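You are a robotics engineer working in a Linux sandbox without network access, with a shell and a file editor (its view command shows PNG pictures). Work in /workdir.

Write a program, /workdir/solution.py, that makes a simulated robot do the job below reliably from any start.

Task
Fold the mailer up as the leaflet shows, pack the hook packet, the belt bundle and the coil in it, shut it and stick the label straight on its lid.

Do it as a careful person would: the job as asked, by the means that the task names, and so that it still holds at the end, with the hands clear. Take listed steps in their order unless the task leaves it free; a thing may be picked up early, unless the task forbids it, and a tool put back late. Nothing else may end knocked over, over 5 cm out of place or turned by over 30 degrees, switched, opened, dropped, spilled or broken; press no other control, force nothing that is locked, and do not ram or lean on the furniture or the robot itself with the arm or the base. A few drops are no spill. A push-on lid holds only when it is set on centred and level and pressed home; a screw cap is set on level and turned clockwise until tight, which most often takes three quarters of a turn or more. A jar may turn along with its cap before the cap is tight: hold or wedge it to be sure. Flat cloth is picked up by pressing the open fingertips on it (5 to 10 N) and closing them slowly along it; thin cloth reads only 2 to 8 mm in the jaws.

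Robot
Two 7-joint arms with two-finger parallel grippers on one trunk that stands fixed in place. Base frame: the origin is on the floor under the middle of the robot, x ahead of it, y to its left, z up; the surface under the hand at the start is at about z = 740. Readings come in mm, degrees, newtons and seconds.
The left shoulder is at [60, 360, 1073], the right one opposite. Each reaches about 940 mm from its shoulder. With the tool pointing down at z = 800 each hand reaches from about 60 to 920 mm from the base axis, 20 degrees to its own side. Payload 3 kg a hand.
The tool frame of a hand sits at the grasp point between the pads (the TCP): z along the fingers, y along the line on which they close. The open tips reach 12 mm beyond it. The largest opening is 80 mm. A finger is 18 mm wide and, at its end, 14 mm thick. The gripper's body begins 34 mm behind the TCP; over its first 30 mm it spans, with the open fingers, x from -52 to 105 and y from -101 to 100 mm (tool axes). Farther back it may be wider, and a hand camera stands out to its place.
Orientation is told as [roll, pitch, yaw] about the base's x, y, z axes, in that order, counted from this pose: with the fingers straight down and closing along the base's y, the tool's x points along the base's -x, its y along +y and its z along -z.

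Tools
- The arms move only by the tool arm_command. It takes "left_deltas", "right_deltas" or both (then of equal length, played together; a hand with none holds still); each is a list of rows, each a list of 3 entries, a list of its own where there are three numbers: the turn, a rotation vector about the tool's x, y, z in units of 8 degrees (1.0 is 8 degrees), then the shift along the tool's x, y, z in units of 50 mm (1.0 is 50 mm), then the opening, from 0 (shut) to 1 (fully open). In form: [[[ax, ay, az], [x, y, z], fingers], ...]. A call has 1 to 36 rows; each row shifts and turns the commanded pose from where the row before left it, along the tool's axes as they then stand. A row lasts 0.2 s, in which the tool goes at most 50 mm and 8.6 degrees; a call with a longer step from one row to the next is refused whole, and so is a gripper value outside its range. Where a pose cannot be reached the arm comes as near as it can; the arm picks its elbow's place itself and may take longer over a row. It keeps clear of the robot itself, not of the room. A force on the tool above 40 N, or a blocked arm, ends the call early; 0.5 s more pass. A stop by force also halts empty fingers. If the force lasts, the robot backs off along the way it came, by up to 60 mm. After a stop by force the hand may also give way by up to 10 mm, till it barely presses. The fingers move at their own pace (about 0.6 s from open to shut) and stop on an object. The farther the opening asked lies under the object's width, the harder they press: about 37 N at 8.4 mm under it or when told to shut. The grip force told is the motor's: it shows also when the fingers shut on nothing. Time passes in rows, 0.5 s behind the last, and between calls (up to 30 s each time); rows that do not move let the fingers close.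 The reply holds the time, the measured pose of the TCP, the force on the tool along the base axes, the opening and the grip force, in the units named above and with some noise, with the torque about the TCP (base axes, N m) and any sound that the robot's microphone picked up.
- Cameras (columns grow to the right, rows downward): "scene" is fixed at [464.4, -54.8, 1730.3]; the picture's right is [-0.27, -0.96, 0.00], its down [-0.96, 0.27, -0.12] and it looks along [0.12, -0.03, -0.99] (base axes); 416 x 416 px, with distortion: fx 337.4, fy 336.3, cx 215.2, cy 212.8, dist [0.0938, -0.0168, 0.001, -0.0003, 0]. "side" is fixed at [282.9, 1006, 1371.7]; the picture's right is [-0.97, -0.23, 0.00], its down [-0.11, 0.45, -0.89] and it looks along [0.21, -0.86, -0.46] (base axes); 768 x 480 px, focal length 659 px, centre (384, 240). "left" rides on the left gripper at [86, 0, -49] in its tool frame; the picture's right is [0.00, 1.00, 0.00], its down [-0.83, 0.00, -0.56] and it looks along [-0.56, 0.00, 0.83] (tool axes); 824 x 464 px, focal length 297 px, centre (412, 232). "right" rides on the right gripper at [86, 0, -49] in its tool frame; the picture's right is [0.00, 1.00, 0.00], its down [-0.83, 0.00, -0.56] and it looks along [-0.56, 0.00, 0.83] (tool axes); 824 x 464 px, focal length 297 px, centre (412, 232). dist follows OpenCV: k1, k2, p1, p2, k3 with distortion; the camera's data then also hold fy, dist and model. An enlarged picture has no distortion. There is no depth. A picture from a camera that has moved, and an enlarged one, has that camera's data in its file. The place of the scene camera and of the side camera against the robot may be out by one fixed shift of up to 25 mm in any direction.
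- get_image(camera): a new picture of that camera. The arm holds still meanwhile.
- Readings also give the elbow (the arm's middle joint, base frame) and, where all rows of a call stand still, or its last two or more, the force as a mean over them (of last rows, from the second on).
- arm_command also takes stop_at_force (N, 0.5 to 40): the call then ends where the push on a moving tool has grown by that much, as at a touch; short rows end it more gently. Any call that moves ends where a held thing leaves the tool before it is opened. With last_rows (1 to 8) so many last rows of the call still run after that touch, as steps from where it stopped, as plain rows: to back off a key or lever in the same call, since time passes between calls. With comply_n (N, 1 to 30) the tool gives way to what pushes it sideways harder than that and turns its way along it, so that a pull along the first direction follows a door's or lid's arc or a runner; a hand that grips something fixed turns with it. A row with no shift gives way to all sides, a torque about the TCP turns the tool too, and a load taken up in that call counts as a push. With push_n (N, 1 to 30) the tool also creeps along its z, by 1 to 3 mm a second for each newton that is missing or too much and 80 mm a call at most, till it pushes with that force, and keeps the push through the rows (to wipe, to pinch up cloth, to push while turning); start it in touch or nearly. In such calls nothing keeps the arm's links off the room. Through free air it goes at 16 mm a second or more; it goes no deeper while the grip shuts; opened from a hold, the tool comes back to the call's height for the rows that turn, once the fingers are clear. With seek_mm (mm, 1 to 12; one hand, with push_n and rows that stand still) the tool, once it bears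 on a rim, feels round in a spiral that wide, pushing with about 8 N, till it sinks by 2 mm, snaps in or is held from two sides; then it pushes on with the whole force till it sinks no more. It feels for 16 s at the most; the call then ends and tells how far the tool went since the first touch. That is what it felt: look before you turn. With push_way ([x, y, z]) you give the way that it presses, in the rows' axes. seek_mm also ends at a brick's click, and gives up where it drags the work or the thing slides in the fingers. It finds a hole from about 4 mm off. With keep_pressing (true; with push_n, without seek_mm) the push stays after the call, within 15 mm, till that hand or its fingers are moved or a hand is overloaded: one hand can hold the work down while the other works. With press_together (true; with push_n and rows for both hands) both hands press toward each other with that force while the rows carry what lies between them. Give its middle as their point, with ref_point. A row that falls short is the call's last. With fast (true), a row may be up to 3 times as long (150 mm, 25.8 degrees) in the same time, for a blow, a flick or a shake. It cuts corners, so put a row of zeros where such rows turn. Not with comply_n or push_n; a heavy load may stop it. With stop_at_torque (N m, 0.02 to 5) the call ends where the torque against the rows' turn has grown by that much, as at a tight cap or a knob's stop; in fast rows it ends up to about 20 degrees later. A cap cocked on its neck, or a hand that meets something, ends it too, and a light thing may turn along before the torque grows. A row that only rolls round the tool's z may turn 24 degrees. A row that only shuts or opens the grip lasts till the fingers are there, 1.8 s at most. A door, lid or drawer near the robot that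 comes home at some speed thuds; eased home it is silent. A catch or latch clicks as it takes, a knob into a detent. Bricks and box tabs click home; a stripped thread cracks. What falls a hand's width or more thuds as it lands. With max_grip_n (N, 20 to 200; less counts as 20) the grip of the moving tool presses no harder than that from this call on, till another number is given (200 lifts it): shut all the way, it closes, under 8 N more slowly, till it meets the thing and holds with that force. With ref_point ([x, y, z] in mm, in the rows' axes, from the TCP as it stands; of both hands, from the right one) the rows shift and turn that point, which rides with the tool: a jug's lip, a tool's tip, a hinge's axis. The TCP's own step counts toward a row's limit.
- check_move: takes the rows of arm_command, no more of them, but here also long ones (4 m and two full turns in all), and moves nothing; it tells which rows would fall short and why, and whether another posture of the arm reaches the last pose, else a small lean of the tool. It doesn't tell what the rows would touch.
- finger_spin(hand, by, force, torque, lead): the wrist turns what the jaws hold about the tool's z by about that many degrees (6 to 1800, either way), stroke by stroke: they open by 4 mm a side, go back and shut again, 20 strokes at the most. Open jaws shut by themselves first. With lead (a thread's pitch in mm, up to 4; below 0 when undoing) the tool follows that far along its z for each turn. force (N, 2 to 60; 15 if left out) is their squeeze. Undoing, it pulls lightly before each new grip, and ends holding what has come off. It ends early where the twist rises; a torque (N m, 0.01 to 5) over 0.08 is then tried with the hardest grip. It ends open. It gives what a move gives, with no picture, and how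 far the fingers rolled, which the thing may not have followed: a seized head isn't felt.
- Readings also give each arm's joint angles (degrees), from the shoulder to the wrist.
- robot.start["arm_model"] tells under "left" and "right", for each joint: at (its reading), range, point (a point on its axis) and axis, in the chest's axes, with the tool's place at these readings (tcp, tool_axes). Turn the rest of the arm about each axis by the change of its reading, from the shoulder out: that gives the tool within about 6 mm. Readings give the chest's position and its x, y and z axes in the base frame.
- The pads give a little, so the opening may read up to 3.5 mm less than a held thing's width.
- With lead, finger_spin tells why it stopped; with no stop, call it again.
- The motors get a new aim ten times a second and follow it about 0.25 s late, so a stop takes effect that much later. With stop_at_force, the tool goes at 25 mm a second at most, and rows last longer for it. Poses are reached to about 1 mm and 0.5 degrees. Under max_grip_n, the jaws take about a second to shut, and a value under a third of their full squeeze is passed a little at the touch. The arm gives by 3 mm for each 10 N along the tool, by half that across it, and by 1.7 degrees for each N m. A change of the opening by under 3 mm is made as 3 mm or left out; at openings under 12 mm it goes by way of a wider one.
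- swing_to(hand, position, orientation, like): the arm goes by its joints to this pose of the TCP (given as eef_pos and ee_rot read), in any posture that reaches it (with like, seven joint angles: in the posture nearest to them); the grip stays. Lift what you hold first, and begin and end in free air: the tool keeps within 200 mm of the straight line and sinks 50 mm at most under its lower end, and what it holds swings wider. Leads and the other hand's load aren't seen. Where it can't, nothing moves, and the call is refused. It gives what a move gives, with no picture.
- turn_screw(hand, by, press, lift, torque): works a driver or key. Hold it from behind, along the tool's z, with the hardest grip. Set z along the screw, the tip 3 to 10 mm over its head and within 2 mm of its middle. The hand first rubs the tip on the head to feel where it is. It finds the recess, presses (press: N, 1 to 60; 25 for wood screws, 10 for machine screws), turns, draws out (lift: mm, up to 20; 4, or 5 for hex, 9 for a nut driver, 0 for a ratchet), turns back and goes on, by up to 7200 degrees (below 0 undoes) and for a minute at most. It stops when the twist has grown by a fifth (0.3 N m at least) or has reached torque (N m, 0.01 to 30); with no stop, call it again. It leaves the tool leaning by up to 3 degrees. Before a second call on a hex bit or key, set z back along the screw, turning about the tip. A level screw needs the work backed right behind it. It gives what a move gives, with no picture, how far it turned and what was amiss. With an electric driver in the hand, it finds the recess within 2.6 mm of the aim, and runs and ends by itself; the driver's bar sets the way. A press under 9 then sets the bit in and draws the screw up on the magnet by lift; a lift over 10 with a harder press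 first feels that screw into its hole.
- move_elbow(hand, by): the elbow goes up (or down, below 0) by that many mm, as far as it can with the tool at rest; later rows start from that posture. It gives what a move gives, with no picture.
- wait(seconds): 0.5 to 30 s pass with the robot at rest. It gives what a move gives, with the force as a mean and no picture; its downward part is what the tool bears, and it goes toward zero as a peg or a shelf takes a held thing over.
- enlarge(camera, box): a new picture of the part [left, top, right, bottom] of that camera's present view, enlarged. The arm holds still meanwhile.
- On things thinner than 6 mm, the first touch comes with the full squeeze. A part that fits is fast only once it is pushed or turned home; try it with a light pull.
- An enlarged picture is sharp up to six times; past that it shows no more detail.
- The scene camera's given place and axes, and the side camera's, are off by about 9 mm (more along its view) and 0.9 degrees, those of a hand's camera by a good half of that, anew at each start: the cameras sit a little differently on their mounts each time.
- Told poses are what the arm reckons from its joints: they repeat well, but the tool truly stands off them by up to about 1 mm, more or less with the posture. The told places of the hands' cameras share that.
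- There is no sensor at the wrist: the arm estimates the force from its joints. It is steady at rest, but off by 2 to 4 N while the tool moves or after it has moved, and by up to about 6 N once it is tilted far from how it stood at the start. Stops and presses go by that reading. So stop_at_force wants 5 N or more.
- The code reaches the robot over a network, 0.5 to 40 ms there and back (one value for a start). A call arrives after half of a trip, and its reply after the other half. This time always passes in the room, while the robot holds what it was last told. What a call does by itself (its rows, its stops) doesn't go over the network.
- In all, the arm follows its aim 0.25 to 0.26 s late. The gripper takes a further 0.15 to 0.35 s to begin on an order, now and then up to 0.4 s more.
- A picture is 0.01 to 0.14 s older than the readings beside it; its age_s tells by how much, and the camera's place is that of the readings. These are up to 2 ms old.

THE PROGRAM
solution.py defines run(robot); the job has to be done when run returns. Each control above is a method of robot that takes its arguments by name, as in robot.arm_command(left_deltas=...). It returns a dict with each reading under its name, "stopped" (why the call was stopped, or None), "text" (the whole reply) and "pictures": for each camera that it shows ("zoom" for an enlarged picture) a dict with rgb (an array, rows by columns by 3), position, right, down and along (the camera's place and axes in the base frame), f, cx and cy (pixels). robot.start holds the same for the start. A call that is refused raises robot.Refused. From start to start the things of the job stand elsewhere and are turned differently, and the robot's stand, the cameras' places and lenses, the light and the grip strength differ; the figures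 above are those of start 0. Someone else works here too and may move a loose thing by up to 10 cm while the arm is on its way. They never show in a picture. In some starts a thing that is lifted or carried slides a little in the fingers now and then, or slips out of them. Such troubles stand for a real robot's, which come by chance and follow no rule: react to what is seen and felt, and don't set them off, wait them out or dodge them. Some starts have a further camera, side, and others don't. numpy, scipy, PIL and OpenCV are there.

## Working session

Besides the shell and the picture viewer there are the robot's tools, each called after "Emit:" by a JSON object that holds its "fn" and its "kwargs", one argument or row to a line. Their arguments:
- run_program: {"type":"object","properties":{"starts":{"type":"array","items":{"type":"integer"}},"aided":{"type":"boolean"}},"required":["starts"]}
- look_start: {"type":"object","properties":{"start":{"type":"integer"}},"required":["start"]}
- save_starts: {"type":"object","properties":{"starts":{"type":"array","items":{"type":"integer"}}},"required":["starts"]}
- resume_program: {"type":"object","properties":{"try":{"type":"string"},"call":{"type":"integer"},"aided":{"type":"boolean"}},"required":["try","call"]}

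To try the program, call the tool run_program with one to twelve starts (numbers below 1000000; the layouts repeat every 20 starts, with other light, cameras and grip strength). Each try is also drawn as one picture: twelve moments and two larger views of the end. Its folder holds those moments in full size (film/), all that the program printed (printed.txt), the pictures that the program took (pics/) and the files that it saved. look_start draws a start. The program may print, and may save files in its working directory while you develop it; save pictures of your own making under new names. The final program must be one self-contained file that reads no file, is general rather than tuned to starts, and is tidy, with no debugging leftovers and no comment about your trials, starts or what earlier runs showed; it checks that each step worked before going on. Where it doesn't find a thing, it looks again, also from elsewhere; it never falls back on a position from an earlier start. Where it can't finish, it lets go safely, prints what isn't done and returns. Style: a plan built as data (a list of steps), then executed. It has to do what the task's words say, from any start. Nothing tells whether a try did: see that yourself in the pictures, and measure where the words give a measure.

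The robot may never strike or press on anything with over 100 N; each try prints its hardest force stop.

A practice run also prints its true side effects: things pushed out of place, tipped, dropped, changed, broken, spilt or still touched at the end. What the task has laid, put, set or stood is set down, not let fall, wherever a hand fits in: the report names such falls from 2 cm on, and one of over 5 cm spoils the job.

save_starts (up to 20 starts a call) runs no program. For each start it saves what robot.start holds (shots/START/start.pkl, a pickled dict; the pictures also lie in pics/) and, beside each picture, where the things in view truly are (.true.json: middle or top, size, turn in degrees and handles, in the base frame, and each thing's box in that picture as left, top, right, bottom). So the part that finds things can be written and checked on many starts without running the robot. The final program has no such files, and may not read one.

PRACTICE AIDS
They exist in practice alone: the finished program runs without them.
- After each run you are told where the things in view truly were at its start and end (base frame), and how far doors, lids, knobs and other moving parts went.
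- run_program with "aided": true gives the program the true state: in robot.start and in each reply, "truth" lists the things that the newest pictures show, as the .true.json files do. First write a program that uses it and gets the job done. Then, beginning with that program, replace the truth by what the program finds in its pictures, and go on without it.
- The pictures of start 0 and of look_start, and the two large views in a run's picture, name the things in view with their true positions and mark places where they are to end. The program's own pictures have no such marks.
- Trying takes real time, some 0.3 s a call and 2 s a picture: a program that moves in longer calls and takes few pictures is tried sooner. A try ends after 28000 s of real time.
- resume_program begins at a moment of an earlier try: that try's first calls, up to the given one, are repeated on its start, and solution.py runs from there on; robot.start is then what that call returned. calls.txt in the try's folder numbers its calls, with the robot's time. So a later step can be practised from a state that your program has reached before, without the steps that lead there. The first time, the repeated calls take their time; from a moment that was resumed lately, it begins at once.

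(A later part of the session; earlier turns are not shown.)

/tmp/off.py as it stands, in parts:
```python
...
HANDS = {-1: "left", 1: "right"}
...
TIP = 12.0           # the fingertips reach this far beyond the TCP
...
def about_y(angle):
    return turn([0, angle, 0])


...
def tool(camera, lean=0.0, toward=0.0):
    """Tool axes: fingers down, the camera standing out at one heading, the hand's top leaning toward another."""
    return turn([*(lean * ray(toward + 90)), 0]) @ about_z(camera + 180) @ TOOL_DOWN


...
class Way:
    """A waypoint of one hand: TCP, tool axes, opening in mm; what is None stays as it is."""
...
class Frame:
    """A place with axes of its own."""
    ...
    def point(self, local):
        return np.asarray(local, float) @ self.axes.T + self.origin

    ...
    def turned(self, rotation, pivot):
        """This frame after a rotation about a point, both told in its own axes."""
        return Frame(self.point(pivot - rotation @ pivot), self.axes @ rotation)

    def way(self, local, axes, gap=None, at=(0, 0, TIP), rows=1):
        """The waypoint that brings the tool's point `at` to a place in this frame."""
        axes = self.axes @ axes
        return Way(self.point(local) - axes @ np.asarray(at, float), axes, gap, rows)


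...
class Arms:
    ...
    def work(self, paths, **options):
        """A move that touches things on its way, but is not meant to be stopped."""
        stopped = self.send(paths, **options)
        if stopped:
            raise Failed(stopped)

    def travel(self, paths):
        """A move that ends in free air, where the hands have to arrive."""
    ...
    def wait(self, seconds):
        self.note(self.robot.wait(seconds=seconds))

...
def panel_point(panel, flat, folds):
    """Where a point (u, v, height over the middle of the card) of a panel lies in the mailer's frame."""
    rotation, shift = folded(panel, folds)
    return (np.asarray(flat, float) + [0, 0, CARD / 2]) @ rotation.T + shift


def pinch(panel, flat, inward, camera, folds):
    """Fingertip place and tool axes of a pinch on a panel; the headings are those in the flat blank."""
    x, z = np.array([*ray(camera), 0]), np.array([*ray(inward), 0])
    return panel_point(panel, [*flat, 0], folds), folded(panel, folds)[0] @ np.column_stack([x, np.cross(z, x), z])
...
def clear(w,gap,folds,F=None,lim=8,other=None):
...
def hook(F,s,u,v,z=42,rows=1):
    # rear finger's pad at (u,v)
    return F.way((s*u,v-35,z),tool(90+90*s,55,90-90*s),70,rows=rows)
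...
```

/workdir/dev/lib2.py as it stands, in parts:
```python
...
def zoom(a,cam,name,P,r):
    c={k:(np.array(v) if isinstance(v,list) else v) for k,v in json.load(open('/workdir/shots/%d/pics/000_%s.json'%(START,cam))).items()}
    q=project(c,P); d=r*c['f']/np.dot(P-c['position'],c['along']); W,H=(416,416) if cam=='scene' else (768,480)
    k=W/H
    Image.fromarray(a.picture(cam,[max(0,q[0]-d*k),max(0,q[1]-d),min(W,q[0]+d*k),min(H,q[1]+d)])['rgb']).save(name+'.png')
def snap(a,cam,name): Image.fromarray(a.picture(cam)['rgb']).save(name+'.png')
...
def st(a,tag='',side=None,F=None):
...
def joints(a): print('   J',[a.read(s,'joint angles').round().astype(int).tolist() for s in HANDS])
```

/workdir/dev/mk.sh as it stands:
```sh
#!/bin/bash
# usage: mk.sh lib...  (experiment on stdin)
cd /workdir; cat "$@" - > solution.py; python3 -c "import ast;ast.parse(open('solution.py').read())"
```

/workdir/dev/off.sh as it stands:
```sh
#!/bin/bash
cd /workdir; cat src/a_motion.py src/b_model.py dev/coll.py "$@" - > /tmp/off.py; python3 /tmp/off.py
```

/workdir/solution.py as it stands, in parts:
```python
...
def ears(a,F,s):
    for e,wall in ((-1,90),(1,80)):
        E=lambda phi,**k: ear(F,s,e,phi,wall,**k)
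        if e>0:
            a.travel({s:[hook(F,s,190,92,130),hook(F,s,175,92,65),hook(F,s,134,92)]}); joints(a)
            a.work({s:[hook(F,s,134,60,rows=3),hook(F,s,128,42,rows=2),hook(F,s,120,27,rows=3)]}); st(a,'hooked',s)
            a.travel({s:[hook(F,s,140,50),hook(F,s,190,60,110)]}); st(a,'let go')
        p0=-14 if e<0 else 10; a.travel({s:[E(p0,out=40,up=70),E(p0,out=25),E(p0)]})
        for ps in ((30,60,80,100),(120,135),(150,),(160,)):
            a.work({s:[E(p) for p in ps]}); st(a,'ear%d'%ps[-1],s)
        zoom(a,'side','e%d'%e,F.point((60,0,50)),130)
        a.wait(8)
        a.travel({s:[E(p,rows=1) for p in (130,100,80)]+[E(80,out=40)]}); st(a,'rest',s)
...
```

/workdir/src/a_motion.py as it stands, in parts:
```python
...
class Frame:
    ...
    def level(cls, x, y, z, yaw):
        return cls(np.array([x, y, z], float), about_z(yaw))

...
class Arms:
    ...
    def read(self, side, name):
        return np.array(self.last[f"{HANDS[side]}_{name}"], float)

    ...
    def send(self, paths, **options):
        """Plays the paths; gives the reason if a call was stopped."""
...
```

View /workdir/dev/t.png

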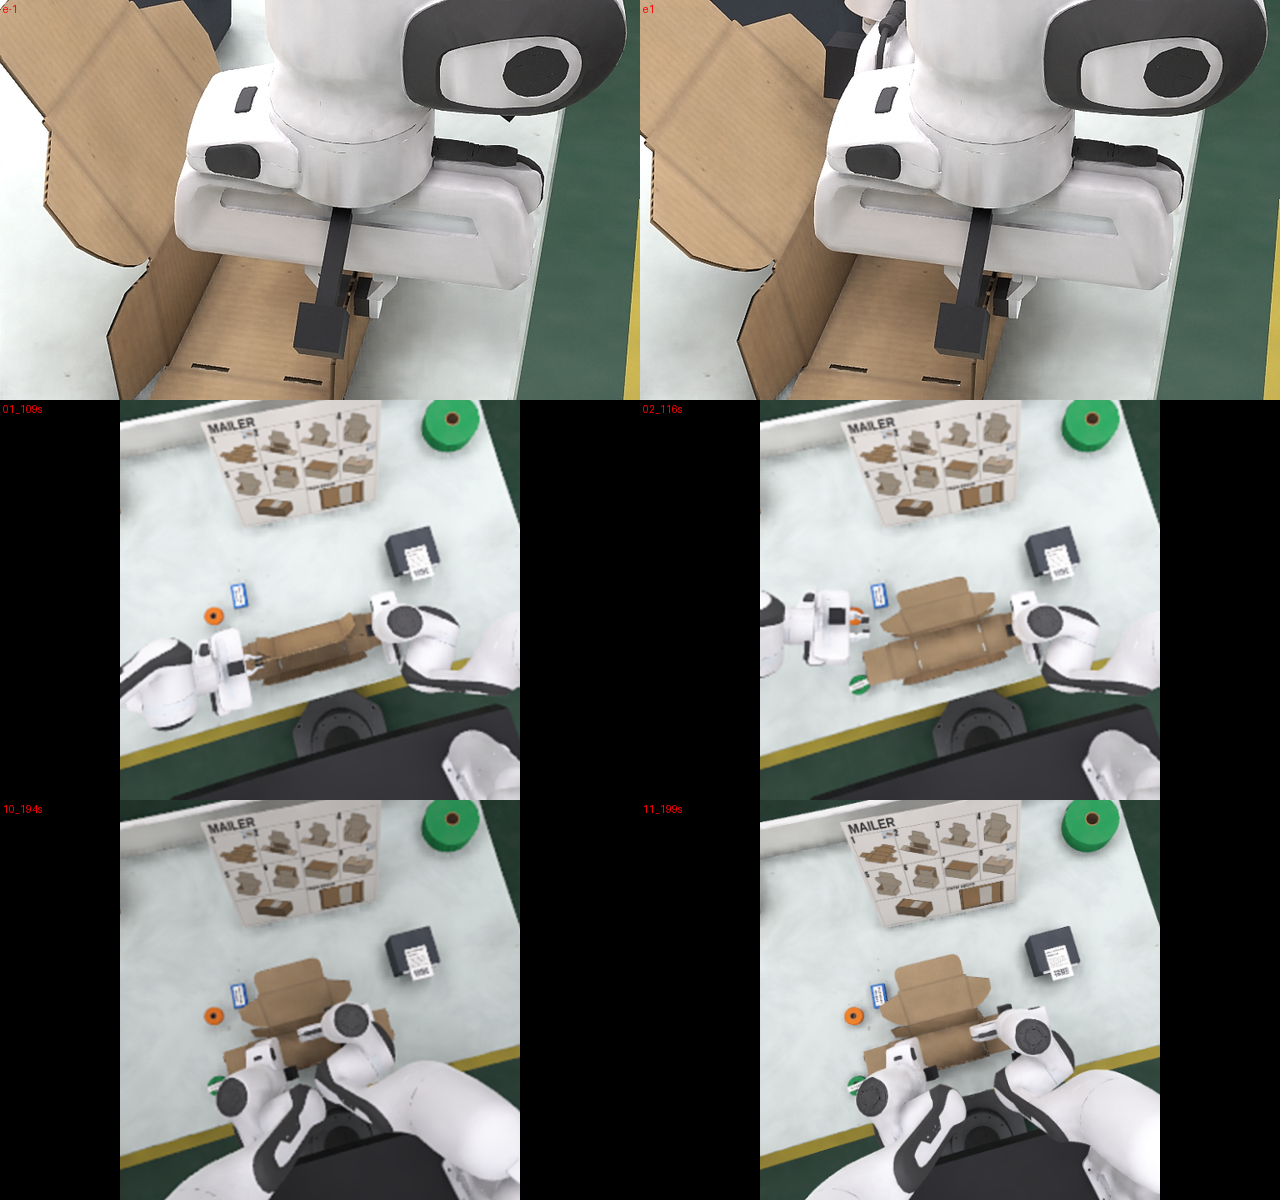

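```bash
cd /workdir
cat > dev/e4.py <<'E'
def holder(F,s,t=90,gap=0,back=0,rows=1,lean=15,u=78):
    # hand s pinches the front wall near its own end
    c=90-90*s
    return F.way(*pinch('front',(s*u,-102),90+s*lean,c+s*lean,{'front':t}),gap,at=(0,0,TIP+back),rows=rows)
def ear(F,s,e,phi,wall,rows=2,out=0,up=0,back=0):
    # e=-1 front, +1 back
    lean=np.interp(phi,[-25,0,45,110],[38,33,20,2]) if e>0 else 0
    axes=about_y(s*np.interp(phi,[60,120],[0,4]))@tool(-90,lean,-90)
    z=np.interp(phi,[30,110],[40,33]) if e>0 else 36
    r=np.interp(phi,[0,60,90,120],[37,33,35,31]); cx=np.interp(phi,[75,105],[9,-9])
    p=panel_point(('back ear' if e>0 else 'front ear',s),(s*(100+r),e*(54+z),-1.5),{'front':wall,'back':wall,('back ear',s):phi,('front ear',s):phi})
    centre=p+axes[:,1]*np.sign(axes[0,1])*s*14+axes[:,0]*(-e*cx)+[s*out,0,up]
    return F.way(centre,axes,0,at=(0,0,TIP+back),rows=rows)
def oneear(a,F,s,e):
    wall=90 if e<0 else 79
    E=lambda phi,**k: ear(F,s,e,phi,wall,**k)
    p0=-16 if e<0 else -30; a.travel({s:[E(p0,back=70,up=15),E(p0,back=25,up=15)]}); a.work({s:[E(p0,up=5)]}); st(a,'in',s)
    for ps in ((0,30,60,80,100),(120,140,158)):
        a.work({s:[E(p) for p in ps]}); st(a,'ear%d'%ps[-1],s)
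    a.wait(8)
    a.travel({s:[E(p,rows=1) for p in (130,105)]+[E(105,out=45)]}); st(a,'rest',s)
def nudge(a,F,s):
    def W(b,lid,h,back=0,rows=1):
        p=panel_point(('wing',s),(s*135,190,h),{'back':b,'lid':lid})
        return F.way(p,tool(90-90*s),0,at=(0,0,TIP+back),rows=rows)
    a.travel({s:[F.way((s*200,20,130),tool(90-90*s),0),F.way((s*200,175,150),tool(90-90*s),0),F.way((s*138,175,115),tool(90-90*s),0)]})
    a.work({s:[F.way((s*138,125,125),tool(90-90*s),0,rows=3),F.way((s*138,75,133),tool(90-90*s),0,rows=4)]}); st(a,'nudge',s)
    a.travel({s:[F.way((s*138,140,120),tool(90-90*s),0,rows=3),F.way((s*200,140,130),tool(90-90*s),0)]}); st(a,'nudged',s)
def lead(F,s,u,z,lean,gap,rows=2):
    # place of the inner finger's leading corner
    axes=about_y(s*lean)@tool(-90)
    return F.way((s*u,-3,z),axes,gap,at=(0,-s*np.sign(axes[0,1])*(gap/2+14),TIP),rows=rows)
def sidewall(a,F,s):
    D=Frame(F.origin-[0,0,8],F.axes); G=F.turned(about_y(-s*12),np.array([-s*155,0,0]))
    P=lambda *q,**k: lead(F,s,*q,**k)
    a.travel({s:[P(270,130,20,70)]}); a.work({-s:[holder(G,-s,rows=6)]}); st(a,'rolled',-s)
    a.travel({s:[P(262,60,20,70)]}); a.work({s:[P(231,60,20,70,rows=3)]}); st(a,'under',s)
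    a.work({s:[P(211,63,20,70)],-s:[holder(D,-s,rows=8)]}); st(a,'back',0)
    for qs in ([(188,88,18),(158,106,13)],[(125,116,8),(98,118,4)],[(72,110,0),(54,90,0),(48,70,0)],[(48,55,0)]):
        a.work({s:[P(*q,70,rows=3) for q in qs]}); st(a,qs[-1],s)
    zoom(a,'scene','s1',F.point((60,0,50)),150)
    for u,z,g in [(48,42,55),(56,33,42),(68,30,26),(78,30,14),(85.5,30,0)]:
        a.work({s:[P(u,z,0,g,rows=3),Way(rows=2)]}); st(a,(u,z,g),s)
    a.work({s:[P(70,30,0,30,rows=4)]}); st(a,'open',s); a.travel({s:[P(70,140,0,30),P(200,160,0,30)]}); st(a,'off',s)
    zoom(a,'scene','s2',F.point((60,0,50)),150); snap(a,HANDS[s],'s3')
E
dev/off.sh dev/e4.py <<'E'
for phi,k in ((-30,dict(back=25,up=15)),(-30,dict(up=5)),(0,{}),(60,{}),(100,{}),(120,{}),(158,{}),(105,dict(out=45))):
    f={'front':90,'back':80,'lid':-27,('front ear',R):94,('back ear',R):max(phi,-16)}
    w=ear(O,R,1,phi,79,**k)
    print(phi,(w.point+12*w.axes[:,2]).round(),clear(w,0,f,lim=9))
f={'front':90,'back':80,'lid':-27,('front ear',R):94,('back ear',R):94}
for q,c in [((211,63,20,70),(34,0,0)),((158,106,13,70),(58,5,5)),((98,118,4,70),(88,6,6)),((48,70,0,70),(90,48,48)),((56,33,0,42),(88,72,72)),((85.5,30,0,0),(90,90,90))]:
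    print(q,clear(lead(O,R,*q),q[3],{**f,('outer',R):c[0],('top',R):c[1],('inner',R):c[2]},lim=9,other=(holder(O,L),3)))
E
```

```text
-30 [145.  73.  77.] f+/wingR 4
-30 [145.  88.  48.] body/lid 4, body/wingR 4, f+/wingR 2, f+/backearR -6, f-/backearR -2
0 [151.  71.  45.] f+/backearR -13, f-/backearR 1
60 [132.  42.  46.] f+/backearR -16, f-/backearR 8
100 [110.  22.  40.] f+/backearR -20
120 [100.  24.  38.] f+/backearR -20
158 [86. 39. 35.] body/lid 4, body/wingR 4, block/lid -20, block/wingR -16, f+/backearR -19, f-/backearR 5
105 [152.  20.  39.] 
(211, 63, 20, 70) f+/innerR -10, hands 223
(158, 106, 13, 70) f+/innerR -26, hands 168
(98, 118, 4, 70) f+/innerR -27, hands 104
(48, 70, 0, 70) f+/innerR -30, hands 41
(56, 33, 0, 42) body/outerR 9, body/topR 5, body/innerR 5, f+/innerR -23, f-/outerR 5, f-/topR 6, hands 35
(85.5, 30, 0, 0) body/outerR 6, body/topR 4, body/innerR 5, f+/frontearR -8, f+/backearR 2, f+/outerR 2, f+/topR -4, f+/innerR -30, f-/frontearR 1, f-/backearR 3, f-/outerR -30, f-/topR -4, f-/innerR 2, hands 43
```

```bash
cd /workdir; sed -i 's/\[38,33,20,2\]/[38,33,20,5]/; s/\[40,33\]/[40,35]/; s/(120,140,158))/(120,140,158 if e<0 else 154))/' dev/e4.py
dev/mk.sh src/a_motion.py src/b_model.py dev/lib2.py dev/e3.py dev/e4.py <<'E'
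def exp(a):
    F=Frame.level(471,5.5,740.4,-90); a.gap[L]=0; a.aim[L]=(a.aim[L][0]-[0,0,4],a.aim[L][1])
    oneear(a,F,R,1); nudge(a,F,R); joints(a); sidewall(a,F,R); joints(a)
E
```

```text
(no output)
```

Emit:
{"fn": "resume_program", "kwargs": {
  "try": "runs/048_start0",
  "call": 80,
  "aided": true
}}

```text
start 0: the program ran to its end; ended at 220 s after 28 calls; force stops 0; side effects: sample box front is still touched; picture: runs/049_start0/film.png
truly, at the start (base frame, mm): mailer middle [458.0, -29.0, 741.0], turned -102.0 degrees; hook packet middle [670.0, 162.0, 748.0], turned -180.0 degrees; mailer inside top [462.0, -30.0, 743.0], turned -102.0 degrees; belt bundle middle [433.0, 276.0, 748.0], turned 98.0 degrees; coil middle [629.0, 254.0, 748.0], turned -105.0 degrees; label middle [618.0, -351.0, 815.0], turned -90.0 degrees; mailer left inner wall middle [501.0, 179.0, 741.0], turned to 0.0 degrees (shut 90.0, open 0.0); mailer right back ear middle [518.0, -168.0, 741.0], turned to 0.0 degrees (shut 90.0, open 0.0); mailer right wall top middle [422.0, -202.0, 741.0], turned to 0.0 degrees (shut 90.0, open 0.0); mailer right outer wall middle [430.0, -164.0, 741.0], turned to -0.0 degrees (shut 90.0, open 0.0); mailer left wall top middle [494.0, 143.0, 741.0], turned to 0.0 degrees (shut 90.0, open 0.0); mailer right inner wall middle [414.0, -238.0, 741.0], turned to 0.0 degrees (shut 90.0, open 0.0); mailer right lid wing middle [605.0, -180.0, 741.0], turned to 0.0 degrees (shut 90.0, open 0.0); mailer left outer wall middle [486.0, 106.0, 741.0], turned to -0.0 degrees (shut 90.0, open 0.0); mailer right front ear middle [347.0, -133.0, 741.0], turned to -0.0 degrees (shut 90.0, open 0.0); mailer left front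 ear middle [398.0, 110.0, 741.0], turned to -0.0 degrees (shut 90.0, open 0.0)
truly, at the end (base frame, mm): mailer middle [472.0, 5.0, 742.0], turned -90.0 degrees; hook packet middle [668.0, 170.0, 748.0], turned 176.0 degrees; mailer inside top [476.0, 5.0, 743.0], turned -90.0 degrees; belt bundle middle [432.0, 285.0, 748.0], turned 100.0 degrees; coil middle [629.0, 254.0, 748.0], turned -105.0 degrees; label middle [618.0, -351.0, 815.0], turned -90.0 degrees; mailer left front ear middle [417.0, 129.0, 775.0], turned to -0.6 degrees (shut 90.0, open 0.0); mailer front wall middle [417.0, 5.0, 776.0], turned to 89.9 degrees (shut 90.0, open 0.0); mailer left outer wall middle [471.0, 143.0, 742.0], turned to 0.7 degrees (shut 90.0, open 0.0); mailer left wall top middle [471.0, 181.0, 743.0], turned to 1.2 degrees (shut 90.0, open 0.0); mailer left back ear middle [545.0, 129.0, 769.0], turned to -11.7 degrees (shut 90.0, open 0.0); mailer back wall middle [542.0, 5.0, 773.0], turned to 61.8 degrees (shut 90.0, open 0.0); mailer left inner wall middle [471.0, 218.0, 744.0], turned to 1.2 degrees (shut 90.0, open 0.0); mailer right wall top middle [471.0, -95.0, 812.0], turned to 69.5 degrees (shut 90.0, open 0.0); mailer right outer wall middle [472.0, -98.0, 777.0], turned to 89.9 degrees (shut 90.0, open 0.0); mailer right front ear middle [442.0, -95.0, 775.0], turned to 89.5 degrees (shut 90.0, open 0.0)
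truly, parts that move: mailer left inner wall turns from 90 (shut) to 0 (open) degrees: 0 at the start, 0 to 4.1 on the way, 1.2 at the end; mailer right back ear turns from 90 (shut) to 0 (open) degrees: 0 at the start, -15.8 to 0 on the way, -12.5 at the end; mailer right wall top turns from 90 (shut) to 0 (open) degrees: 0 at the start, -0.5 to 99.9 on the way, 69.5 at the end; mailer right outer wall turns from 90 (shut) to 0 (open) degrees: -0 at the start, -0 to 90.5 on the way, 89.9 at the end; mailer left wall top turns from 90 (shut) to 0 (open) degrees: 0 at the start, 0 to 5.2 on the way, 1.2 at the end; mailer right inner wall turns from 90 (shut) to 0 (open) degrees: 0 at the start, 0 to 110 on the way, 109.2 at the end; mailer right lid wing turns from 90 (shut) to 0 (open) degrees: 0 at the start, 0 to 1.3 on the way, 1.2 at the end; mailer left outer wall turns from 90 (shut) to 0 (open) degrees: -0 at the start, -0 to 2.7 on the way, 0.7 at the end
165.2 in F[8, 1, 18] w0.0 > [471, 5, 742] -90.0  fw=90 rbe=-12 rfe=94
168.2 ear100 F[0, 0, 0] w0.0 > [471, 6, 741] -90.0  bw=64 fw=90 rbe=-12 rfe=94
169.9 ear154 F[-1, 0, 0] w0.0 > [471, 6, 741] -90.0  bw=65 fw=90 rbe=-12 rfe=94
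180.3 rest F[-1, 2, 1] w0.0 > [471, 6, 742] -90.0  fw=90 rbe=-12 rfe=94
187.8 nudge F[0, 0, 1] w0.0 > [471, 5, 742] -90.0  bw=65 fw=90 lbe=-12 lid=-31 rbe=-12
189.9 nudged F[0, 2, 0] w0.0 > [471, 5, 742] -90.0  bw=65 fw=90 lbe=-12 rbe=-12 rfe=94
   J [[31, 18, 10, 146, 53, 10, -102], [-52, 63, 78, 116, -69, 68, -32]]
195.2 rolled F[-1, -1, 2] w2.8 > [471, 10, 776] -90.0 12 bw=68 fw=88 lbe=-12 liw=4 low=3 lwt=5 rfe=94
197.7 under F[-2, -2, -1] w69.9 > [471, 11, 776] -90.0 12 bw=68 fw=88 lbe=-12 liw=4 low=3 lwt=5
199.8 back F[-3, 6, 16] w2.8 F[-1, -1, 2] w69.9 > [471, 8, 742] -90.0  bw=69 fw=90 lbe=-12 riw=12 row=23 rwt=13
201.5 (158, 106, 13) F[-1, -1, 2] w69.9 > [471, 8, 741] -90.0  fw=90 lbe=-12 rbe=-12 rfe=94 riw=14 row=47 rwt=22
203.3 (98, 118, 4) F[0, 0, 0] w69.9 > [472, 7, 742] -89.0  fw=90 rbe=-15 rfe=94 riw=9 row=82 rwt=17
205.6 (48, 70, 0) F[0, 0, 0] w70.2 > [472, 8, 742] -89.0  bw=63 fw=90 rbe=-13 rfe=94 riw=10 row=90 rwt=85
206.7 (48, 55, 0) F[1, 2, 3] w70.2 > [472, 7, 742] -89.0  bw=63 fw=90 rbe=-13 rfe=94 riw=16 row=90 rwt=100
208.5 (48, 42, 55) F[0, 2, 4] w55.2 > [472, 6, 742] -90.0  bw=63 fw=90 rbe=-13 rfe=94 riw=31 row=90 rwt=100
210.0 (56, 33, 42) F[-1, 1, 2] w42.3 > [471, 6, 742] -90.0  bw=63 fw=90 rbe=-14 rfe=93 riw=47 row=90 rwt=100
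211.5 (68, 30, 26) F[-1, 5, 3] w26.9 > [471, 6, 742] -90.0  bw=63 fw=90 rbe=-14 rfe=92 riw=61 row=90 rwt=99
213.1 (78, 30, 14) F[0, 8, 3] w18.9 > [471, 5, 742] -90.0  bw=62 fw=90 rbe=-14 rfe=89 riw=80 row=89 rwt=86
215.3 (85.5, 30, 0) F[-1, -2, 5] w9.0 > [472, 5, 742] -90.0  bw=62 fw=90 rbe=-12 rfe=90 riw=110 row=90 rwt=70
217.3 open F[0, 1, -1] w29.9 > [472, 5, 742] -90.0  bw=62 fw=90 rbe=-12 rfe=90 riw=109 row=90 rwt=70
220.0 off F[1, 1, 0] w29.9 > [472, 5, 742] -90.0  bw=62 fw=90 lbe=-12 rfe=90 row=90 rwt=70
   J [[29, 18, 12, 146, 54, 10, -103], [-77, 47, 93, 145, -60, 57, 60]]
```

```bash
cd /workdir
python3 - <<'E'
s=open('dev/e4.py').read()
s=s.replace("p0=-16 if e<0 else -30; a.travel({s:[E(p0,back=70,up=15),E(p0,back=25,up=15)]}); a.work({s:[E(p0,up=5)]}); st(a,'in',s)","p0=-16 if e<0 else 15; a.travel({s:[E(p0,out=30,up=70),E(p0,out=25)]}); a.work({s:[E(p0)]}); st(a,'in',s)")
s=s.replace("(0,30,60,80,100)","(30,60,80,100)").replace("a.wait(8)","a.wait(6)")
s+='''def hook(F,s,u,v,gap,z=20,rows=1):
    return F.way((s*u,v-gap/2,z),tool(90+90*s,50,90-90*s),gap,rows=rows)
def hookear(a,F,s):
    H=lambda *q,**k: hook(F,s,*q,**k)
    a.travel({s:[H(200,95,70,110),H(185,95,70,40),H(133,95,70)]}); joints(a)
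    a.work({s:[H(133,56,70,rows=3),H(127,38,50,rows=3),H(116,24,30,rows=3),Way(rows=5)]}); st(a,'hooked',s)
    a.travel({s:[H(135,45,30),H(185,45,30,60),H(200,30,30,120)]}); st(a,'let go')
'''
open('dev/e4.py','w').write(s)
E
dev/off.sh dev/e4.py <<'E'
for q,phi,b in (((185,95,70,40),-16,80),((133,95,70),-16,80),((133,56,70),5,85),((127,38,50),35,88),((116,24,30),70,88),((135,45,30),40,82),((185,45,30,60),40,82)):
    f={'front':90,'back':b,'lid':-24,('front ear',R):94,('back ear',R):phi}
    print(q,clear(hook(O,R,*q),q[2],f,lim=14))
E
dev/mk.sh src/a_motion.py src/b_model.py dev/lib2.py dev/e3.py dev/e4.py <<'E'
def exp(a):
    F=Frame.level(471,5.5,740.4,-90); a.gap[L]=0; a.aim[L]=(a.aim[L][0]-[0,0,4],a.aim[L][1])
    hookear(a,F,R); oneear(a,F,R,1); joints(a); sidewall(a,F,R); joints(a)
E
```

```text
(185, 95, 70, 40) 
(133, 95, 70) cam/wingR 11, f+/table 13, f-/table 13, f-/outerR 10
(133, 56, 70) body/backearR 12, f+/table 13, f+/backearR 1, f+/outerR 10, f-/table 13, f-/outerR 10
(127, 38, 50) body/backearR 13, f+/table 13, f+/backearR -22, f+/outerR 10, f-/table 13, f-/outerR 10
(116, 24, 30) f+/table 13, f+/backearR -21, f+/outerR 10, f-/table 13, f-/frontearR 11, f-/backearR 13, f-/outerR 10
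(135, 45, 30) f+/table 13, f+/backearR 8, f+/outerR 10, f-/table 13, f-/backearR 7, f-/outerR 10
(185, 45, 30, 60) 
```

Emit:
{"fn": "resume_program", "kwargs": {
  "try": "runs/048_start0",
  "call": 80,
  "aided": true
}}

```text
start 0: the program ran to its end; ended at 212 s after 23 calls; force stops 0; side effects: sample box front is still touched; sample box right side is still touched; sample box right inner is still touched; picture: runs/050_start0/film.png
truly, at the start (base frame, mm): mailer middle [458.0, -29.0, 741.0], turned -102.0 degrees; hook packet middle [670.0, 162.0, 748.0], turned -180.0 degrees; mailer inside top [462.0, -30.0, 743.0], turned -102.0 degrees; belt bundle middle [433.0, 276.0, 748.0], turned 98.0 degrees; coil middle [629.0, 254.0, 748.0], turned -105.0 degrees; label middle [618.0, -351.0, 815.0], turned -90.0 degrees; mailer left inner wall middle [501.0, 179.0, 741.0], turned to 0.0 degrees (shut 90.0, open 0.0); mailer right back ear middle [518.0, -168.0, 741.0], turned to 0.0 degrees (shut 90.0, open 0.0); mailer right wall top middle [422.0, -202.0, 741.0], turned to 0.0 degrees (shut 90.0, open 0.0); mailer right outer wall middle [430.0, -164.0, 741.0], turned to -0.0 degrees (shut 90.0, open 0.0); mailer left wall top middle [494.0, 143.0, 741.0], turned to 0.0 degrees (shut 90.0, open 0.0); mailer right inner wall middle [414.0, -238.0, 741.0], turned to 0.0 degrees (shut 90.0, open 0.0); mailer right lid wing middle [605.0, -180.0, 741.0], turned to 0.0 degrees (shut 90.0, open 0.0); mailer left outer wall middle [486.0, 106.0, 741.0], turned to -0.0 degrees (shut 90.0, open 0.0); mailer right front ear middle [347.0, -133.0, 741.0], turned to -0.0 degrees (shut 90.0, open 0.0); mailer left front ear middle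 [398.0, 110.0, 741.0], turned to -0.0 degrees (shut 90.0, open 0.0)
truly, at the end (base frame, mm): mailer middle [470.0, 5.0, 741.0], turned -90.0 degrees; hook packet middle [668.0, 170.0, 748.0], turned 176.0 degrees; mailer inside top [474.0, 5.0, 743.0], turned -90.0 degrees; belt bundle middle [432.0, 286.0, 748.0], turned 101.0 degrees; coil middle [629.0, 254.0, 748.0], turned -105.0 degrees; label middle [618.0, -351.0, 815.0], turned -90.0 degrees; mailer right inner wall middle [470.0, -80.0, 784.0], turned to 103.9 degrees (shut 90.0, open 0.0); mailer right outer wall middle [470.0, -99.0, 776.0], turned to 89.2 degrees (shut 90.0, open 0.0); mailer right wall top middle [470.0, -96.0, 813.0], turned to 52.8 degrees (shut 90.0, open 0.0); mailer right front ear middle [440.0, -93.0, 775.0], turned to 92.9 degrees (shut 90.0, open 0.0); mailer right back ear middle [509.0, -95.0, 780.0], turned to 89.2 degrees (shut 90.0, open 0.0); mailer left front ear middle [417.0, 129.0, 775.0], turned to -0.7 degrees (shut 90.0, open 0.0); mailer front wall middle [416.0, 5.0, 776.0], turned to 89.9 degrees (shut 90.0, open 0.0); mailer left outer wall middle [471.0, 143.0, 742.0], turned to 0.6 degrees (shut 90.0, open 0.0); mailer back wall middle [533.0, 5.0, 775.0], turned to 75.2 degrees (shut 90.0, open 0.0); mailer left wall top middle [471.0, 181.0, 742.0], turned to 1.2 degrees (shut 90.0, open 0.0)
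truly, parts that move: mailer left inner wall turns from 90 (shut) to 0 (open) degrees: 0 at the start, 0 to 4.1 on the way, 1.2 at the end; mailer right back ear turns from 90 (shut) to 0 (open) degrees: 0 at the start, -15.8 to 147.9 on the way, 89.2 at the end; mailer right wall top turns from 90 (shut) to 0 (open) degrees: 0 at the start, -0.5 to 66.1 on the way, 52.8 at the end; mailer right outer wall turns from 90 (shut) to 0 (open) degrees: -0 at the start, -0 to 90.4 on the way, 89.2 at the end; mailer left wall top turns from 90 (shut) to 0 (open) degrees: 0 at the start, 0 to 5.3 on the way, 1.2 at the end; mailer right inner wall turns from 90 (shut) to 0 (open) degrees: 0 at the start, 0 to 103.9 on the way, 103.9 at the end; mailer right lid wing turns from 90 (shut) to 0 (open) degrees: 0 at the start, -1.4 to 1.2 on the way, -1.4 at the end; mailer left outer wall turns from 90 (shut) to 0 (open) degrees: -0 at the start, -0 to 2.7 on the way, 0.6 at the end
   J [[31, 18, 10, 146, 54, 10, -102], [-49, 63, 57, 135, 6, 9, 75]]
169.4 hooked F[-1, 0, -1] w29.7 > [471, 6, 742] -90.0  fw=90 rbe=73 rfe=94
171.9 let go > [471, 6, 742] -90.0  bw=84 fw=90 lbe=-16 rbe=36
177.7 in F[0, 2, -1] w0.0 > [471, 5, 742] -90.0  fw=90 rbe=36 rfe=94
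180.0 ear100 F[2, -6, 3] w0.0 > [472, 7, 741] -90.0  bw=93 fw=90 rbe=100 rfe=94
181.7 ear154 F[-2, 0, 0] w0.0 > [472, 7, 742] -90.0  bw=79 fw=90 rbe=148 rfe=94
190.2 rest F[-1, 1, 0] w0.0 > [472, 6, 741] -90.0  fw=90 rbe=84 rfe=94
   J [[31, 18, 10, 146, 53, 10, -102], [38, 21, -8, 144, 16, 9, 14]]
194.8 rolled F[-1, -1, 1] w2.8 > [470, 10, 776] -90.0 12 bw=75 fw=88 lbe=-15 liw=4 llw=4 low=3 lwt=5
197.2 under F[-1, -2, 0] w69.2 > [471, 12, 775] -90.0 12 bw=75 fw=88 lbe=-15 liw=4 low=3 lwt=5
199.4 back F[-1, 5, 14] w2.8 F[1, -2, 1] w69.5 > [471, 8, 742] -90.0  bw=75 fw=90 lbe=-15 riw=14 row=21 rwt=14
201.1 (158, 106, 13) F[-2, 0, 1] w69.7 > [471, 8, 741] -90.0  fw=90 lbe=-15 rbe=84 rfe=94 riw=12 row=49 rwt=20
202.8 (98, 118, 4) F[0, 0, 1] w69.7 > [471, 7, 741] -90.0  fw=90 rbe=88 rfe=94 riw=6 row=86 rwt=12
205.2 (48, 70, 0) F[0, 0, 3] w69.7 > [471, 7, 741] -90.0  fw=90 rbe=97 rfe=94 riw=29 row=90 rwt=65
206.3 (48, 55, 0) F[0, 1, 3] w69.7 > [471, 7, 741] -90.0  fw=90 rbe=98 rfe=94 riw=51 row=90 rwt=66
208.1 (48, 42, 55) F[0, 1, 2] w54.7 > [471, 7, 741] -90.0  bw=75 fw=90 rbe=89 rfe=94 riw=70 row=88 rwt=63
209.6 (56, 33, 42) F[1, 2, 3] w42.1 > [471, 6, 741] -90.0  bw=75 fw=90 rbe=89 rfe=94 riw=88 row=89 rwt=59
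FAILED stopped in row 5 (right hand): the held thing left the tool; the commanded pose is now the measured one
```

```bash
cd /workdir; tail -1 runs/050_start0/calls.txt
cat >> dev/e4.py <<'E'
def nudge(a,F,s):
    H=lambda *q,**k: hook(F,s,*q,**k)
    a.travel({s:[H(200,20,70,170),H(200,135,70,110),H(139,135,70,103)]})
    for v in (90,70,50,35):
        a.work({s:[H(139,v,70,103,rows=3)]}); st(a,v,s)
    a.travel({s:[H(139,110,70,103),H(200,110,70,120),H(200,20,70,170)]}); st(a,'nudged',s)
E
dev/mk.sh src/a_motion.py src/b_model.py dev/lib2.py dev/e3.py dev/e4.py <<'E'
def exp(a):
    F=Frame.level(471,5.5,740.4,-90); a.gap[L]=0; a.aim[L]=(a.aim[L][0]-[0,0,4],a.aim[L][1]); s=R
    P=lambda *q,**k: lead(F,s,*q,**k)
    for u,z,g in [(78,30,14),(85.5,30,0),(85.5,30,0)]:
        print(a.send({s:[P(u,z,0,g,rows=3),Way(rows=3)]})); st(a,(u,z,g),s)
    a.work({s:[P(70,30,0,30,rows=4)]}); st(a,'open',s); a.travel({s:[P(70,140,0,30),P(200,160,0,30)]}); st(a,'off',s)
    zoom(a,'scene','s2',F.point((60,0,50)),110)
    nudge(a,F,s);  zoom(a,'scene','s3',F.point((60,0,50)),110)
E
```

```text
103 211.6 s arm_command
```

Emit:
{"fn": "resume_program", "kwargs": {
  "try": "runs/050_start0",
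  "call": 103,
  "aided": true
}}

```text
start 0: the program ran to its end; ended at 235 s after 13 calls; force stops 0; side effects: sample box front is still touched; picture: runs/051_start0/film.png
truly, at the start (base frame, mm): mailer middle [458.0, -29.0, 741.0], turned -102.0 degrees; hook packet middle [670.0, 162.0, 748.0], turned -180.0 degrees; mailer inside top [462.0, -30.0, 743.0], turned -102.0 degrees; belt bundle middle [433.0, 276.0, 748.0], turned 98.0 degrees; coil middle [629.0, 254.0, 748.0], turned -105.0 degrees; label middle [618.0, -351.0, 815.0], turned -90.0 degrees; mailer left inner wall middle [501.0, 179.0, 741.0], turned to 0.0 degrees (shut 90.0, open 0.0); mailer right back ear middle [518.0, -168.0, 741.0], turned to 0.0 degrees (shut 90.0, open 0.0); mailer right wall top middle [422.0, -202.0, 741.0], turned to 0.0 degrees (shut 90.0, open 0.0); mailer right outer wall middle [430.0, -164.0, 741.0], turned to -0.0 degrees (shut 90.0, open 0.0); mailer left wall top middle [494.0, 143.0, 741.0], turned to 0.0 degrees (shut 90.0, open 0.0); mailer right inner wall middle [414.0, -238.0, 741.0], turned to 0.0 degrees (shut 90.0, open 0.0); mailer right lid wing middle [605.0, -180.0, 741.0], turned to 0.0 degrees (shut 90.0, open 0.0); mailer left outer wall middle [486.0, 106.0, 741.0], turned to -0.0 degrees (shut 90.0, open 0.0); mailer right front ear middle [347.0, -133.0, 741.0], turned to -0.0 degrees (shut 90.0, open 0.0); mailer left front ear middle [398.0, 110.0, 741.0], turned to -0.0 degrees (shut 90.0, open 0.0)
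truly, at the end (base frame, mm): mailer middle [471.0, 5.0, 742.0], turned -90.0 degrees; hook packet middle [668.0, 170.0, 748.0], turned 176.0 degrees; mailer inside top [475.0, 5.0, 743.0], turned -90.0 degrees; belt bundle middle [432.0, 286.0, 748.0], turned 101.0 degrees; coil middle [629.0, 254.0, 748.0], turned -105.0 degrees; label middle [618.0, -351.0, 815.0], turned -90.0 degrees; mailer left front ear middle [417.0, 130.0, 775.0], turned to -0.7 degrees (shut 90.0, open 0.0); mailer front wall middle [417.0, 6.0, 776.0], turned to 89.8 degrees (shut 90.0, open 0.0); mailer left outer wall middle [471.0, 143.0, 742.0], turned to 0.5 degrees (shut 90.0, open 0.0); mailer left wall top middle [471.0, 181.0, 742.0], turned to 1.1 degrees (shut 90.0, open 0.0); mailer left back ear middle [535.0, 128.0, 774.0], turned to -15.2 degrees (shut 90.0, open 0.0); mailer right wall top middle [471.0, -143.0, 799.0], turned to 33.2 degrees (shut 90.0, open 0.0); mailer right inner wall middle [471.0, -112.0, 817.0], turned to 71.0 degrees (shut 90.0, open 0.0); mailer back wall middle [528.0, 5.0, 776.0], turned to 84.0 degrees (shut 90.0, open 0.0); mailer right lid wing middle [559.0, -112.0, 855.0], turned to 1.4 degrees (shut 90.0, open 0.0); mailer left inner wall middle [471.0, 218.0, 744.0], turned to 1.1 degrees (shut 90.0, open 0.0)
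truly, parts that move: mailer left inner wall turns from 90 (shut) to 0 (open) degrees: 0 at the start, 0 to 4.1 on the way, 1.1 at the end; mailer right back ear turns from 90 (shut) to 0 (open) degrees: 0 at the start, -15.8 to 147.9 on the way, 87.5 at the end; mailer right wall top turns from 90 (shut) to 0 (open) degrees: 0 at the start, -0.5 to 66.1 on the way, 33.2 at the end; mailer right outer wall turns from 90 (shut) to 0 (open) degrees: -0 at the start, -0 to 90.4 on the way, 50 at the end; mailer left wall top turns from 90 (shut) to 0 (open) degrees: 0 at the start, 0 to 5.3 on the way, 1.1 at the end; mailer right inner wall turns from 90 (shut) to 0 (open) degrees: 0 at the start, 0 to 123.6 on the way, 71 at the end; mailer right lid wing turns from 90 (shut) to 0 (open) degrees: 0 at the start, -1.4 to 10 on the way, 1.4 at the end; mailer left outer wall turns from 90 (shut) to 0 (open) degrees: -0 at the start, -0 to 2.7 on the way, 0.5 at the end
None
213.3 (78, 30, 14) F[0, 8, 2] w17.5 > [471, 4, 741] -90.0  bw=76 fw=90 rbe=89 rfe=91 riw=115 row=90 rwt=52
None
215.3 (85.5, 30, 0) F[1, 4, 2] w9.0 > [471, 5, 742] -90.0  bw=76 fw=90 rbe=90 rfe=90 riw=124 row=90 rwt=55
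None
217.0 (85.5, 30, 0) F[1, 4, 2] w8.7 > [471, 5, 742] -90.0  bw=76 fw=90 rbe=90 rfe=90 riw=123 row=90 rwt=56
219.2 open F[0, 3, 1] w30.1 > [471, 5, 742] -90.0  bw=77 fw=90 rbe=90 rfe=90 riw=119 row=90 rwt=43
221.7 off F[0, 1, -1] w29.9 > [471, 5, 742] -90.0  bw=77 fw=90 lbe=-15 riw=71 rwt=33
228.8 90 F[-1, 2, -1] w69.7 > [471, 5, 742] -90.0  fw=90 rbe=84 rfe=90 riw=71 rlw=2 row=51 rwt=33
229.9 70 F[-1, 2, -1] w69.7 > [470, 5, 742] -90.0  fw=90 rbe=88 rfe=90 riw=71 rlw=4 row=50 rwt=33
231.1 50 F[0, 2, -1] w69.9 > [469, 5, 744] -91.0 2 fw=92 lbe=-15 rbe=88 rfe=90 riw=71 rlw=9 row=50 rwt=33
232.2 35 F[2, -2, 1] w70.4 > [465, 4, 744] -93.0 3 fw=93 lbe=-15 rbe=88 rfe=90 riw=71 rlw=10 row=50 rwt=33
235.3 nudged F[-4, 1, 0] w69.7 > [471, 5, 742] -90.0  bw=84 fw=90 lbe=-15 riw=71 rwt=33
```

```bash
cd /workdir; tail -1 runs/051_start0/calls.txt
cat >> dev/e4.py <<'E'
def squeeze(a,F,s):
    P=lambda *q,**k: lead(F,s,*q,**k)
    for u,z,g in [(48,42,55),(56,33,42),(70,28,24),(80,25,14),(85.5,22,0),(85.5,20,0)]:
        for _ in range(3):
            r=a.send({s:[P(u,z,0,g,rows=3),Way(rows=2)]})
            if not r: break
            print(r[:70])
        st(a,(u,z,g),s)
    a.work({s:[P(70,24,0,30,rows=4)]}); st(a,'open',s); a.travel({s:[P(70,140,0,30),P(200,160,0,30)]}); st(a,'off',s)
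E
dev/mk.sh src/a_motion.py src/b_model.py dev/lib2.py dev/e3.py dev/e4.py <<'E'
def exp(a):
    F=Frame.level(471,5.5,740.4,-90); a.gap[L]=0; a.aim[L]=(a.aim[L][0]-[0,0,4],a.aim[L][1]); s=R
    P=lambda *q,**k: lead(F,s,*q,**k)
    a.travel({s:[P(190,150,10,70),P(175,50,10,70)]})
    for qs in ([(140,62,8)],[(115,76,4)],[(80,80,0)],[(48,70,0),(48,55,0)]):
        a.work({s:[P(*q,70,rows=3) for q in qs]}); st(a,qs[-1],s)
    squeeze(a,F,s); print(a.last['text'][-200:])
    zoom(a,'scene','s2',F.point((60,0,50)),110)
E
```

```text
116 235.3 s enlarge
```

Emit:
{"fn": "resume_program", "kwargs": {
  "try": "runs/051_start0",
  "call": 116,
  "aided": true
}}

```text
start 0: the program ran to its end; ended at 262 s after 17 calls; force stops 1, the hardest at 50 N; side effects: sample box front is still touched; picture: runs/052_start0/film.png
truly, at the start (base frame, mm): mailer middle [458.0, -29.0, 741.0], turned -102.0 degrees; hook packet middle [670.0, 162.0, 748.0], turned -180.0 degrees; mailer inside top [462.0, -30.0, 743.0], turned -102.0 degrees; belt bundle middle [433.0, 276.0, 748.0], turned 98.0 degrees; coil middle [629.0, 254.0, 748.0], turned -105.0 degrees; label middle [618.0, -351.0, 815.0], turned -90.0 degrees; mailer left inner wall middle [501.0, 179.0, 741.0], turned to 0.0 degrees (shut 90.0, open 0.0); mailer right back ear middle [518.0, -168.0, 741.0], turned to 0.0 degrees (shut 90.0, open 0.0); mailer right wall top middle [422.0, -202.0, 741.0], turned to 0.0 degrees (shut 90.0, open 0.0); mailer right outer wall middle [430.0, -164.0, 741.0], turned to -0.0 degrees (shut 90.0, open 0.0); mailer left wall top middle [494.0, 143.0, 741.0], turned to 0.0 degrees (shut 90.0, open 0.0); mailer right inner wall middle [414.0, -238.0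, 741.0], turned to 0.0 degrees (shut 90.0, open 0.0); mailer right lid wing middle [605.0, -180.0, 741.0], turned to 0.0 degrees (shut 90.0, open 0.0); mailer left outer wall middle [486.0, 106.0, 741.0], turned to -0.0 degrees (shut 90.0, open 0.0); mailer right front ear middle [347.0, -133.0, 741.0], turned to -0.0 degrees (shut 90.0, open 0.0); mailer left front ear middle [398.0, 110.0, 741.0], turned to -0.0 degrees (shut 90.0, open 0.0)
truly, at the end (base frame, mm): mailer middle [472.0, 3.0, 742.0], turned -90.0 degrees; hook packet middle [668.0, 170.0, 748.0], turned 176.0 degrees; mailer inside top [476.0, 3.0, 743.0], turned -90.0 degrees; belt bundle middle [432.0, 286.0, 748.0], turned 101.0 degrees; coil middle [629.0, 254.0, 748.0], turned -105.0 degrees; label middle [618.0, -351.0, 815.0], turned -90.0 degrees; mailer left front ear middle [418.0, 128.0, 775.0], turned to -0.7 degrees (shut 90.0, open 0.0); mailer front wall middle [417.0, 4.0, 776.0], turned to 89.3 degrees (shut 90.0, open 0.0); mailer left outer wall middle [472.0, 141.0, 742.0], turned to 0.4 degrees (shut 90.0, open 0.0); mailer left wall top middle [472.0, 179.0, 742.0], turned to 1.1 degrees (shut 90.0, open 0.0); mailer left back ear middle [536.0, 126.0, 773.0], turned to -15.1 degrees (shut 90.0, open 0.0); mailer right wall top middle [471.0, -143.0, 800.0], turned to 38.4 degrees (shut 90.0, open 0.0); mailer back wall middle [530.0, 3.0, 776.0], turned to 83.0 degrees (shut 90.0, open 0.0); mailer right inner wall middle [472.0, -110.0, 812.0], turned to 74.3 degrees (shut 90.0, open 0.0); mailer left inner wall middle [472.0, 216.0, 743.0], turned to 1.1 degrees (shut 90.0, open 0.0); mailer right lid wing middle [564.0, -114.0, 854.0], turned to 1.3 degrees (shut 90.0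, open 0.0)
truly, parts that move: mailer left inner wall turns from 90 (shut) to 0 (open) degrees: 0 at the start, 0 to 1.2 on the way, 1.1 at the end; mailer right back ear turns from 90 (shut) to 0 (open) degrees: 0 at the start, 0 to 137.6 on the way, 90.1 at the end; mailer right wall top turns from 90 (shut) to 0 (open) degrees: 0 at the start, -2.8 to 76 on the way, 38.4 at the end; mailer right outer wall turns from 90 (shut) to 0 (open) degrees: -0 at the start, -0 to 90.4 on the way, 90.4 at the end; mailer left wall top turns from 90 (shut) to 0 (open) degrees: 0 at the start, 0 to 1.2 on the way, 1.1 at the end; mailer right inner wall turns from 90 (shut) to 0 (open) degrees: 0 at the start, 0 to 128.4 on the way, 74.3 at the end; mailer right lid wing turns from 90 (shut) to 0 (open) degrees: 0 at the start, -1.4 to 10 on the way, 1.3 at the end; mailer left outer wall turns from 90 (shut) to 0 (open) degrees: -0 at the start, -0 to 0.7 on the way, 0.4 at the end
241.2 (140, 62, 8) F[-2, 0, 2] w69.7 > [471, 6, 742] -90.0  fw=90 rbe=84 rfe=90 riw=71 row=58 rwt=33
242.4 (115, 76, 4) F[-1, 1, 1] w69.7 > [471, 6, 742] -90.0  fw=90 rbe=86 rfe=90 riw=71 row=63 rwt=33
243.5 (80, 80, 0) F[-1, -1, -1] w69.7 > [471, 6, 742] -90.0  fw=90 rbe=84 rfe=90 riw=74 row=61 rwt=35
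245.2 (48, 55, 0) F[-4, 8, 17] w70.8 > [471, 5, 741] -90.0  bw=84 fw=89 rbe=110 rfe=90 riw=92 row=76 rwt=22
247.1 (48, 42, 55) F[-6, 10, 30] w57.0 > [472, 4, 741] -90.0  bw=92 fw=89 rbe=138 rfe=90 riw=101 row=86 rwt=13
stopped in row 3 (right hand): the force on the tool passed its limit 
249.8 (56, 33, 42) F[0, 4, 0] w42.1 > [472, 3, 742] -90.0  bw=84 fw=89 rbe=89 rfe=92 riw=115 row=88 rwt=31
251.3 (70, 28, 24) F[0, 5, 6] w24.4 > [472, 4, 742] -90.0  bw=84 fw=89 rbe=90 rfe=90 riw=128 row=90 rwt=31
252.8 (80, 25, 14) F[0, 8, 12] w15.9 > [472, 4, 742] -90.0  bw=84 fw=89 rbe=90 rfe=90 riw=126 row=90 rwt=45
254.9 (85.5, 22, 0) F[-5, -5, 19] w8.7 > [472, 4, 741] -90.0  bw=84 fw=89 rbe=90 rfe=90 riw=121 row=90 rwt=58
256.4 (85.5, 20, 0) F[-8, -6, 26] w8.7 > [472, 4, 741] -90.0  bw=84 fw=89 rbe=90 rfe=90 riw=121 row=90 rwt=59
257.7 open F[0, -2, 9] w29.7 > [472, 4, 741] -90.0  bw=84 fw=89 rbe=90 rfe=90 riw=93 row=90 rwt=76
262.1 off F[0, 2, 0] w29.7 > [472, 3, 742] -90.0  bw=83 fw=89 lbe=-15 riw=74 rwt=38
right joints allow a turn about the tool's z of: [100.0, -230.0]
chest position: [0.1, 0.1, 1073.0]
chest axes: [[1.0, 0.0, 0.0], [0.0, 1.0, 0.0], [0.0, 0.0, 1.0]]
stops so far: 1, the hardest at 50 N
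```

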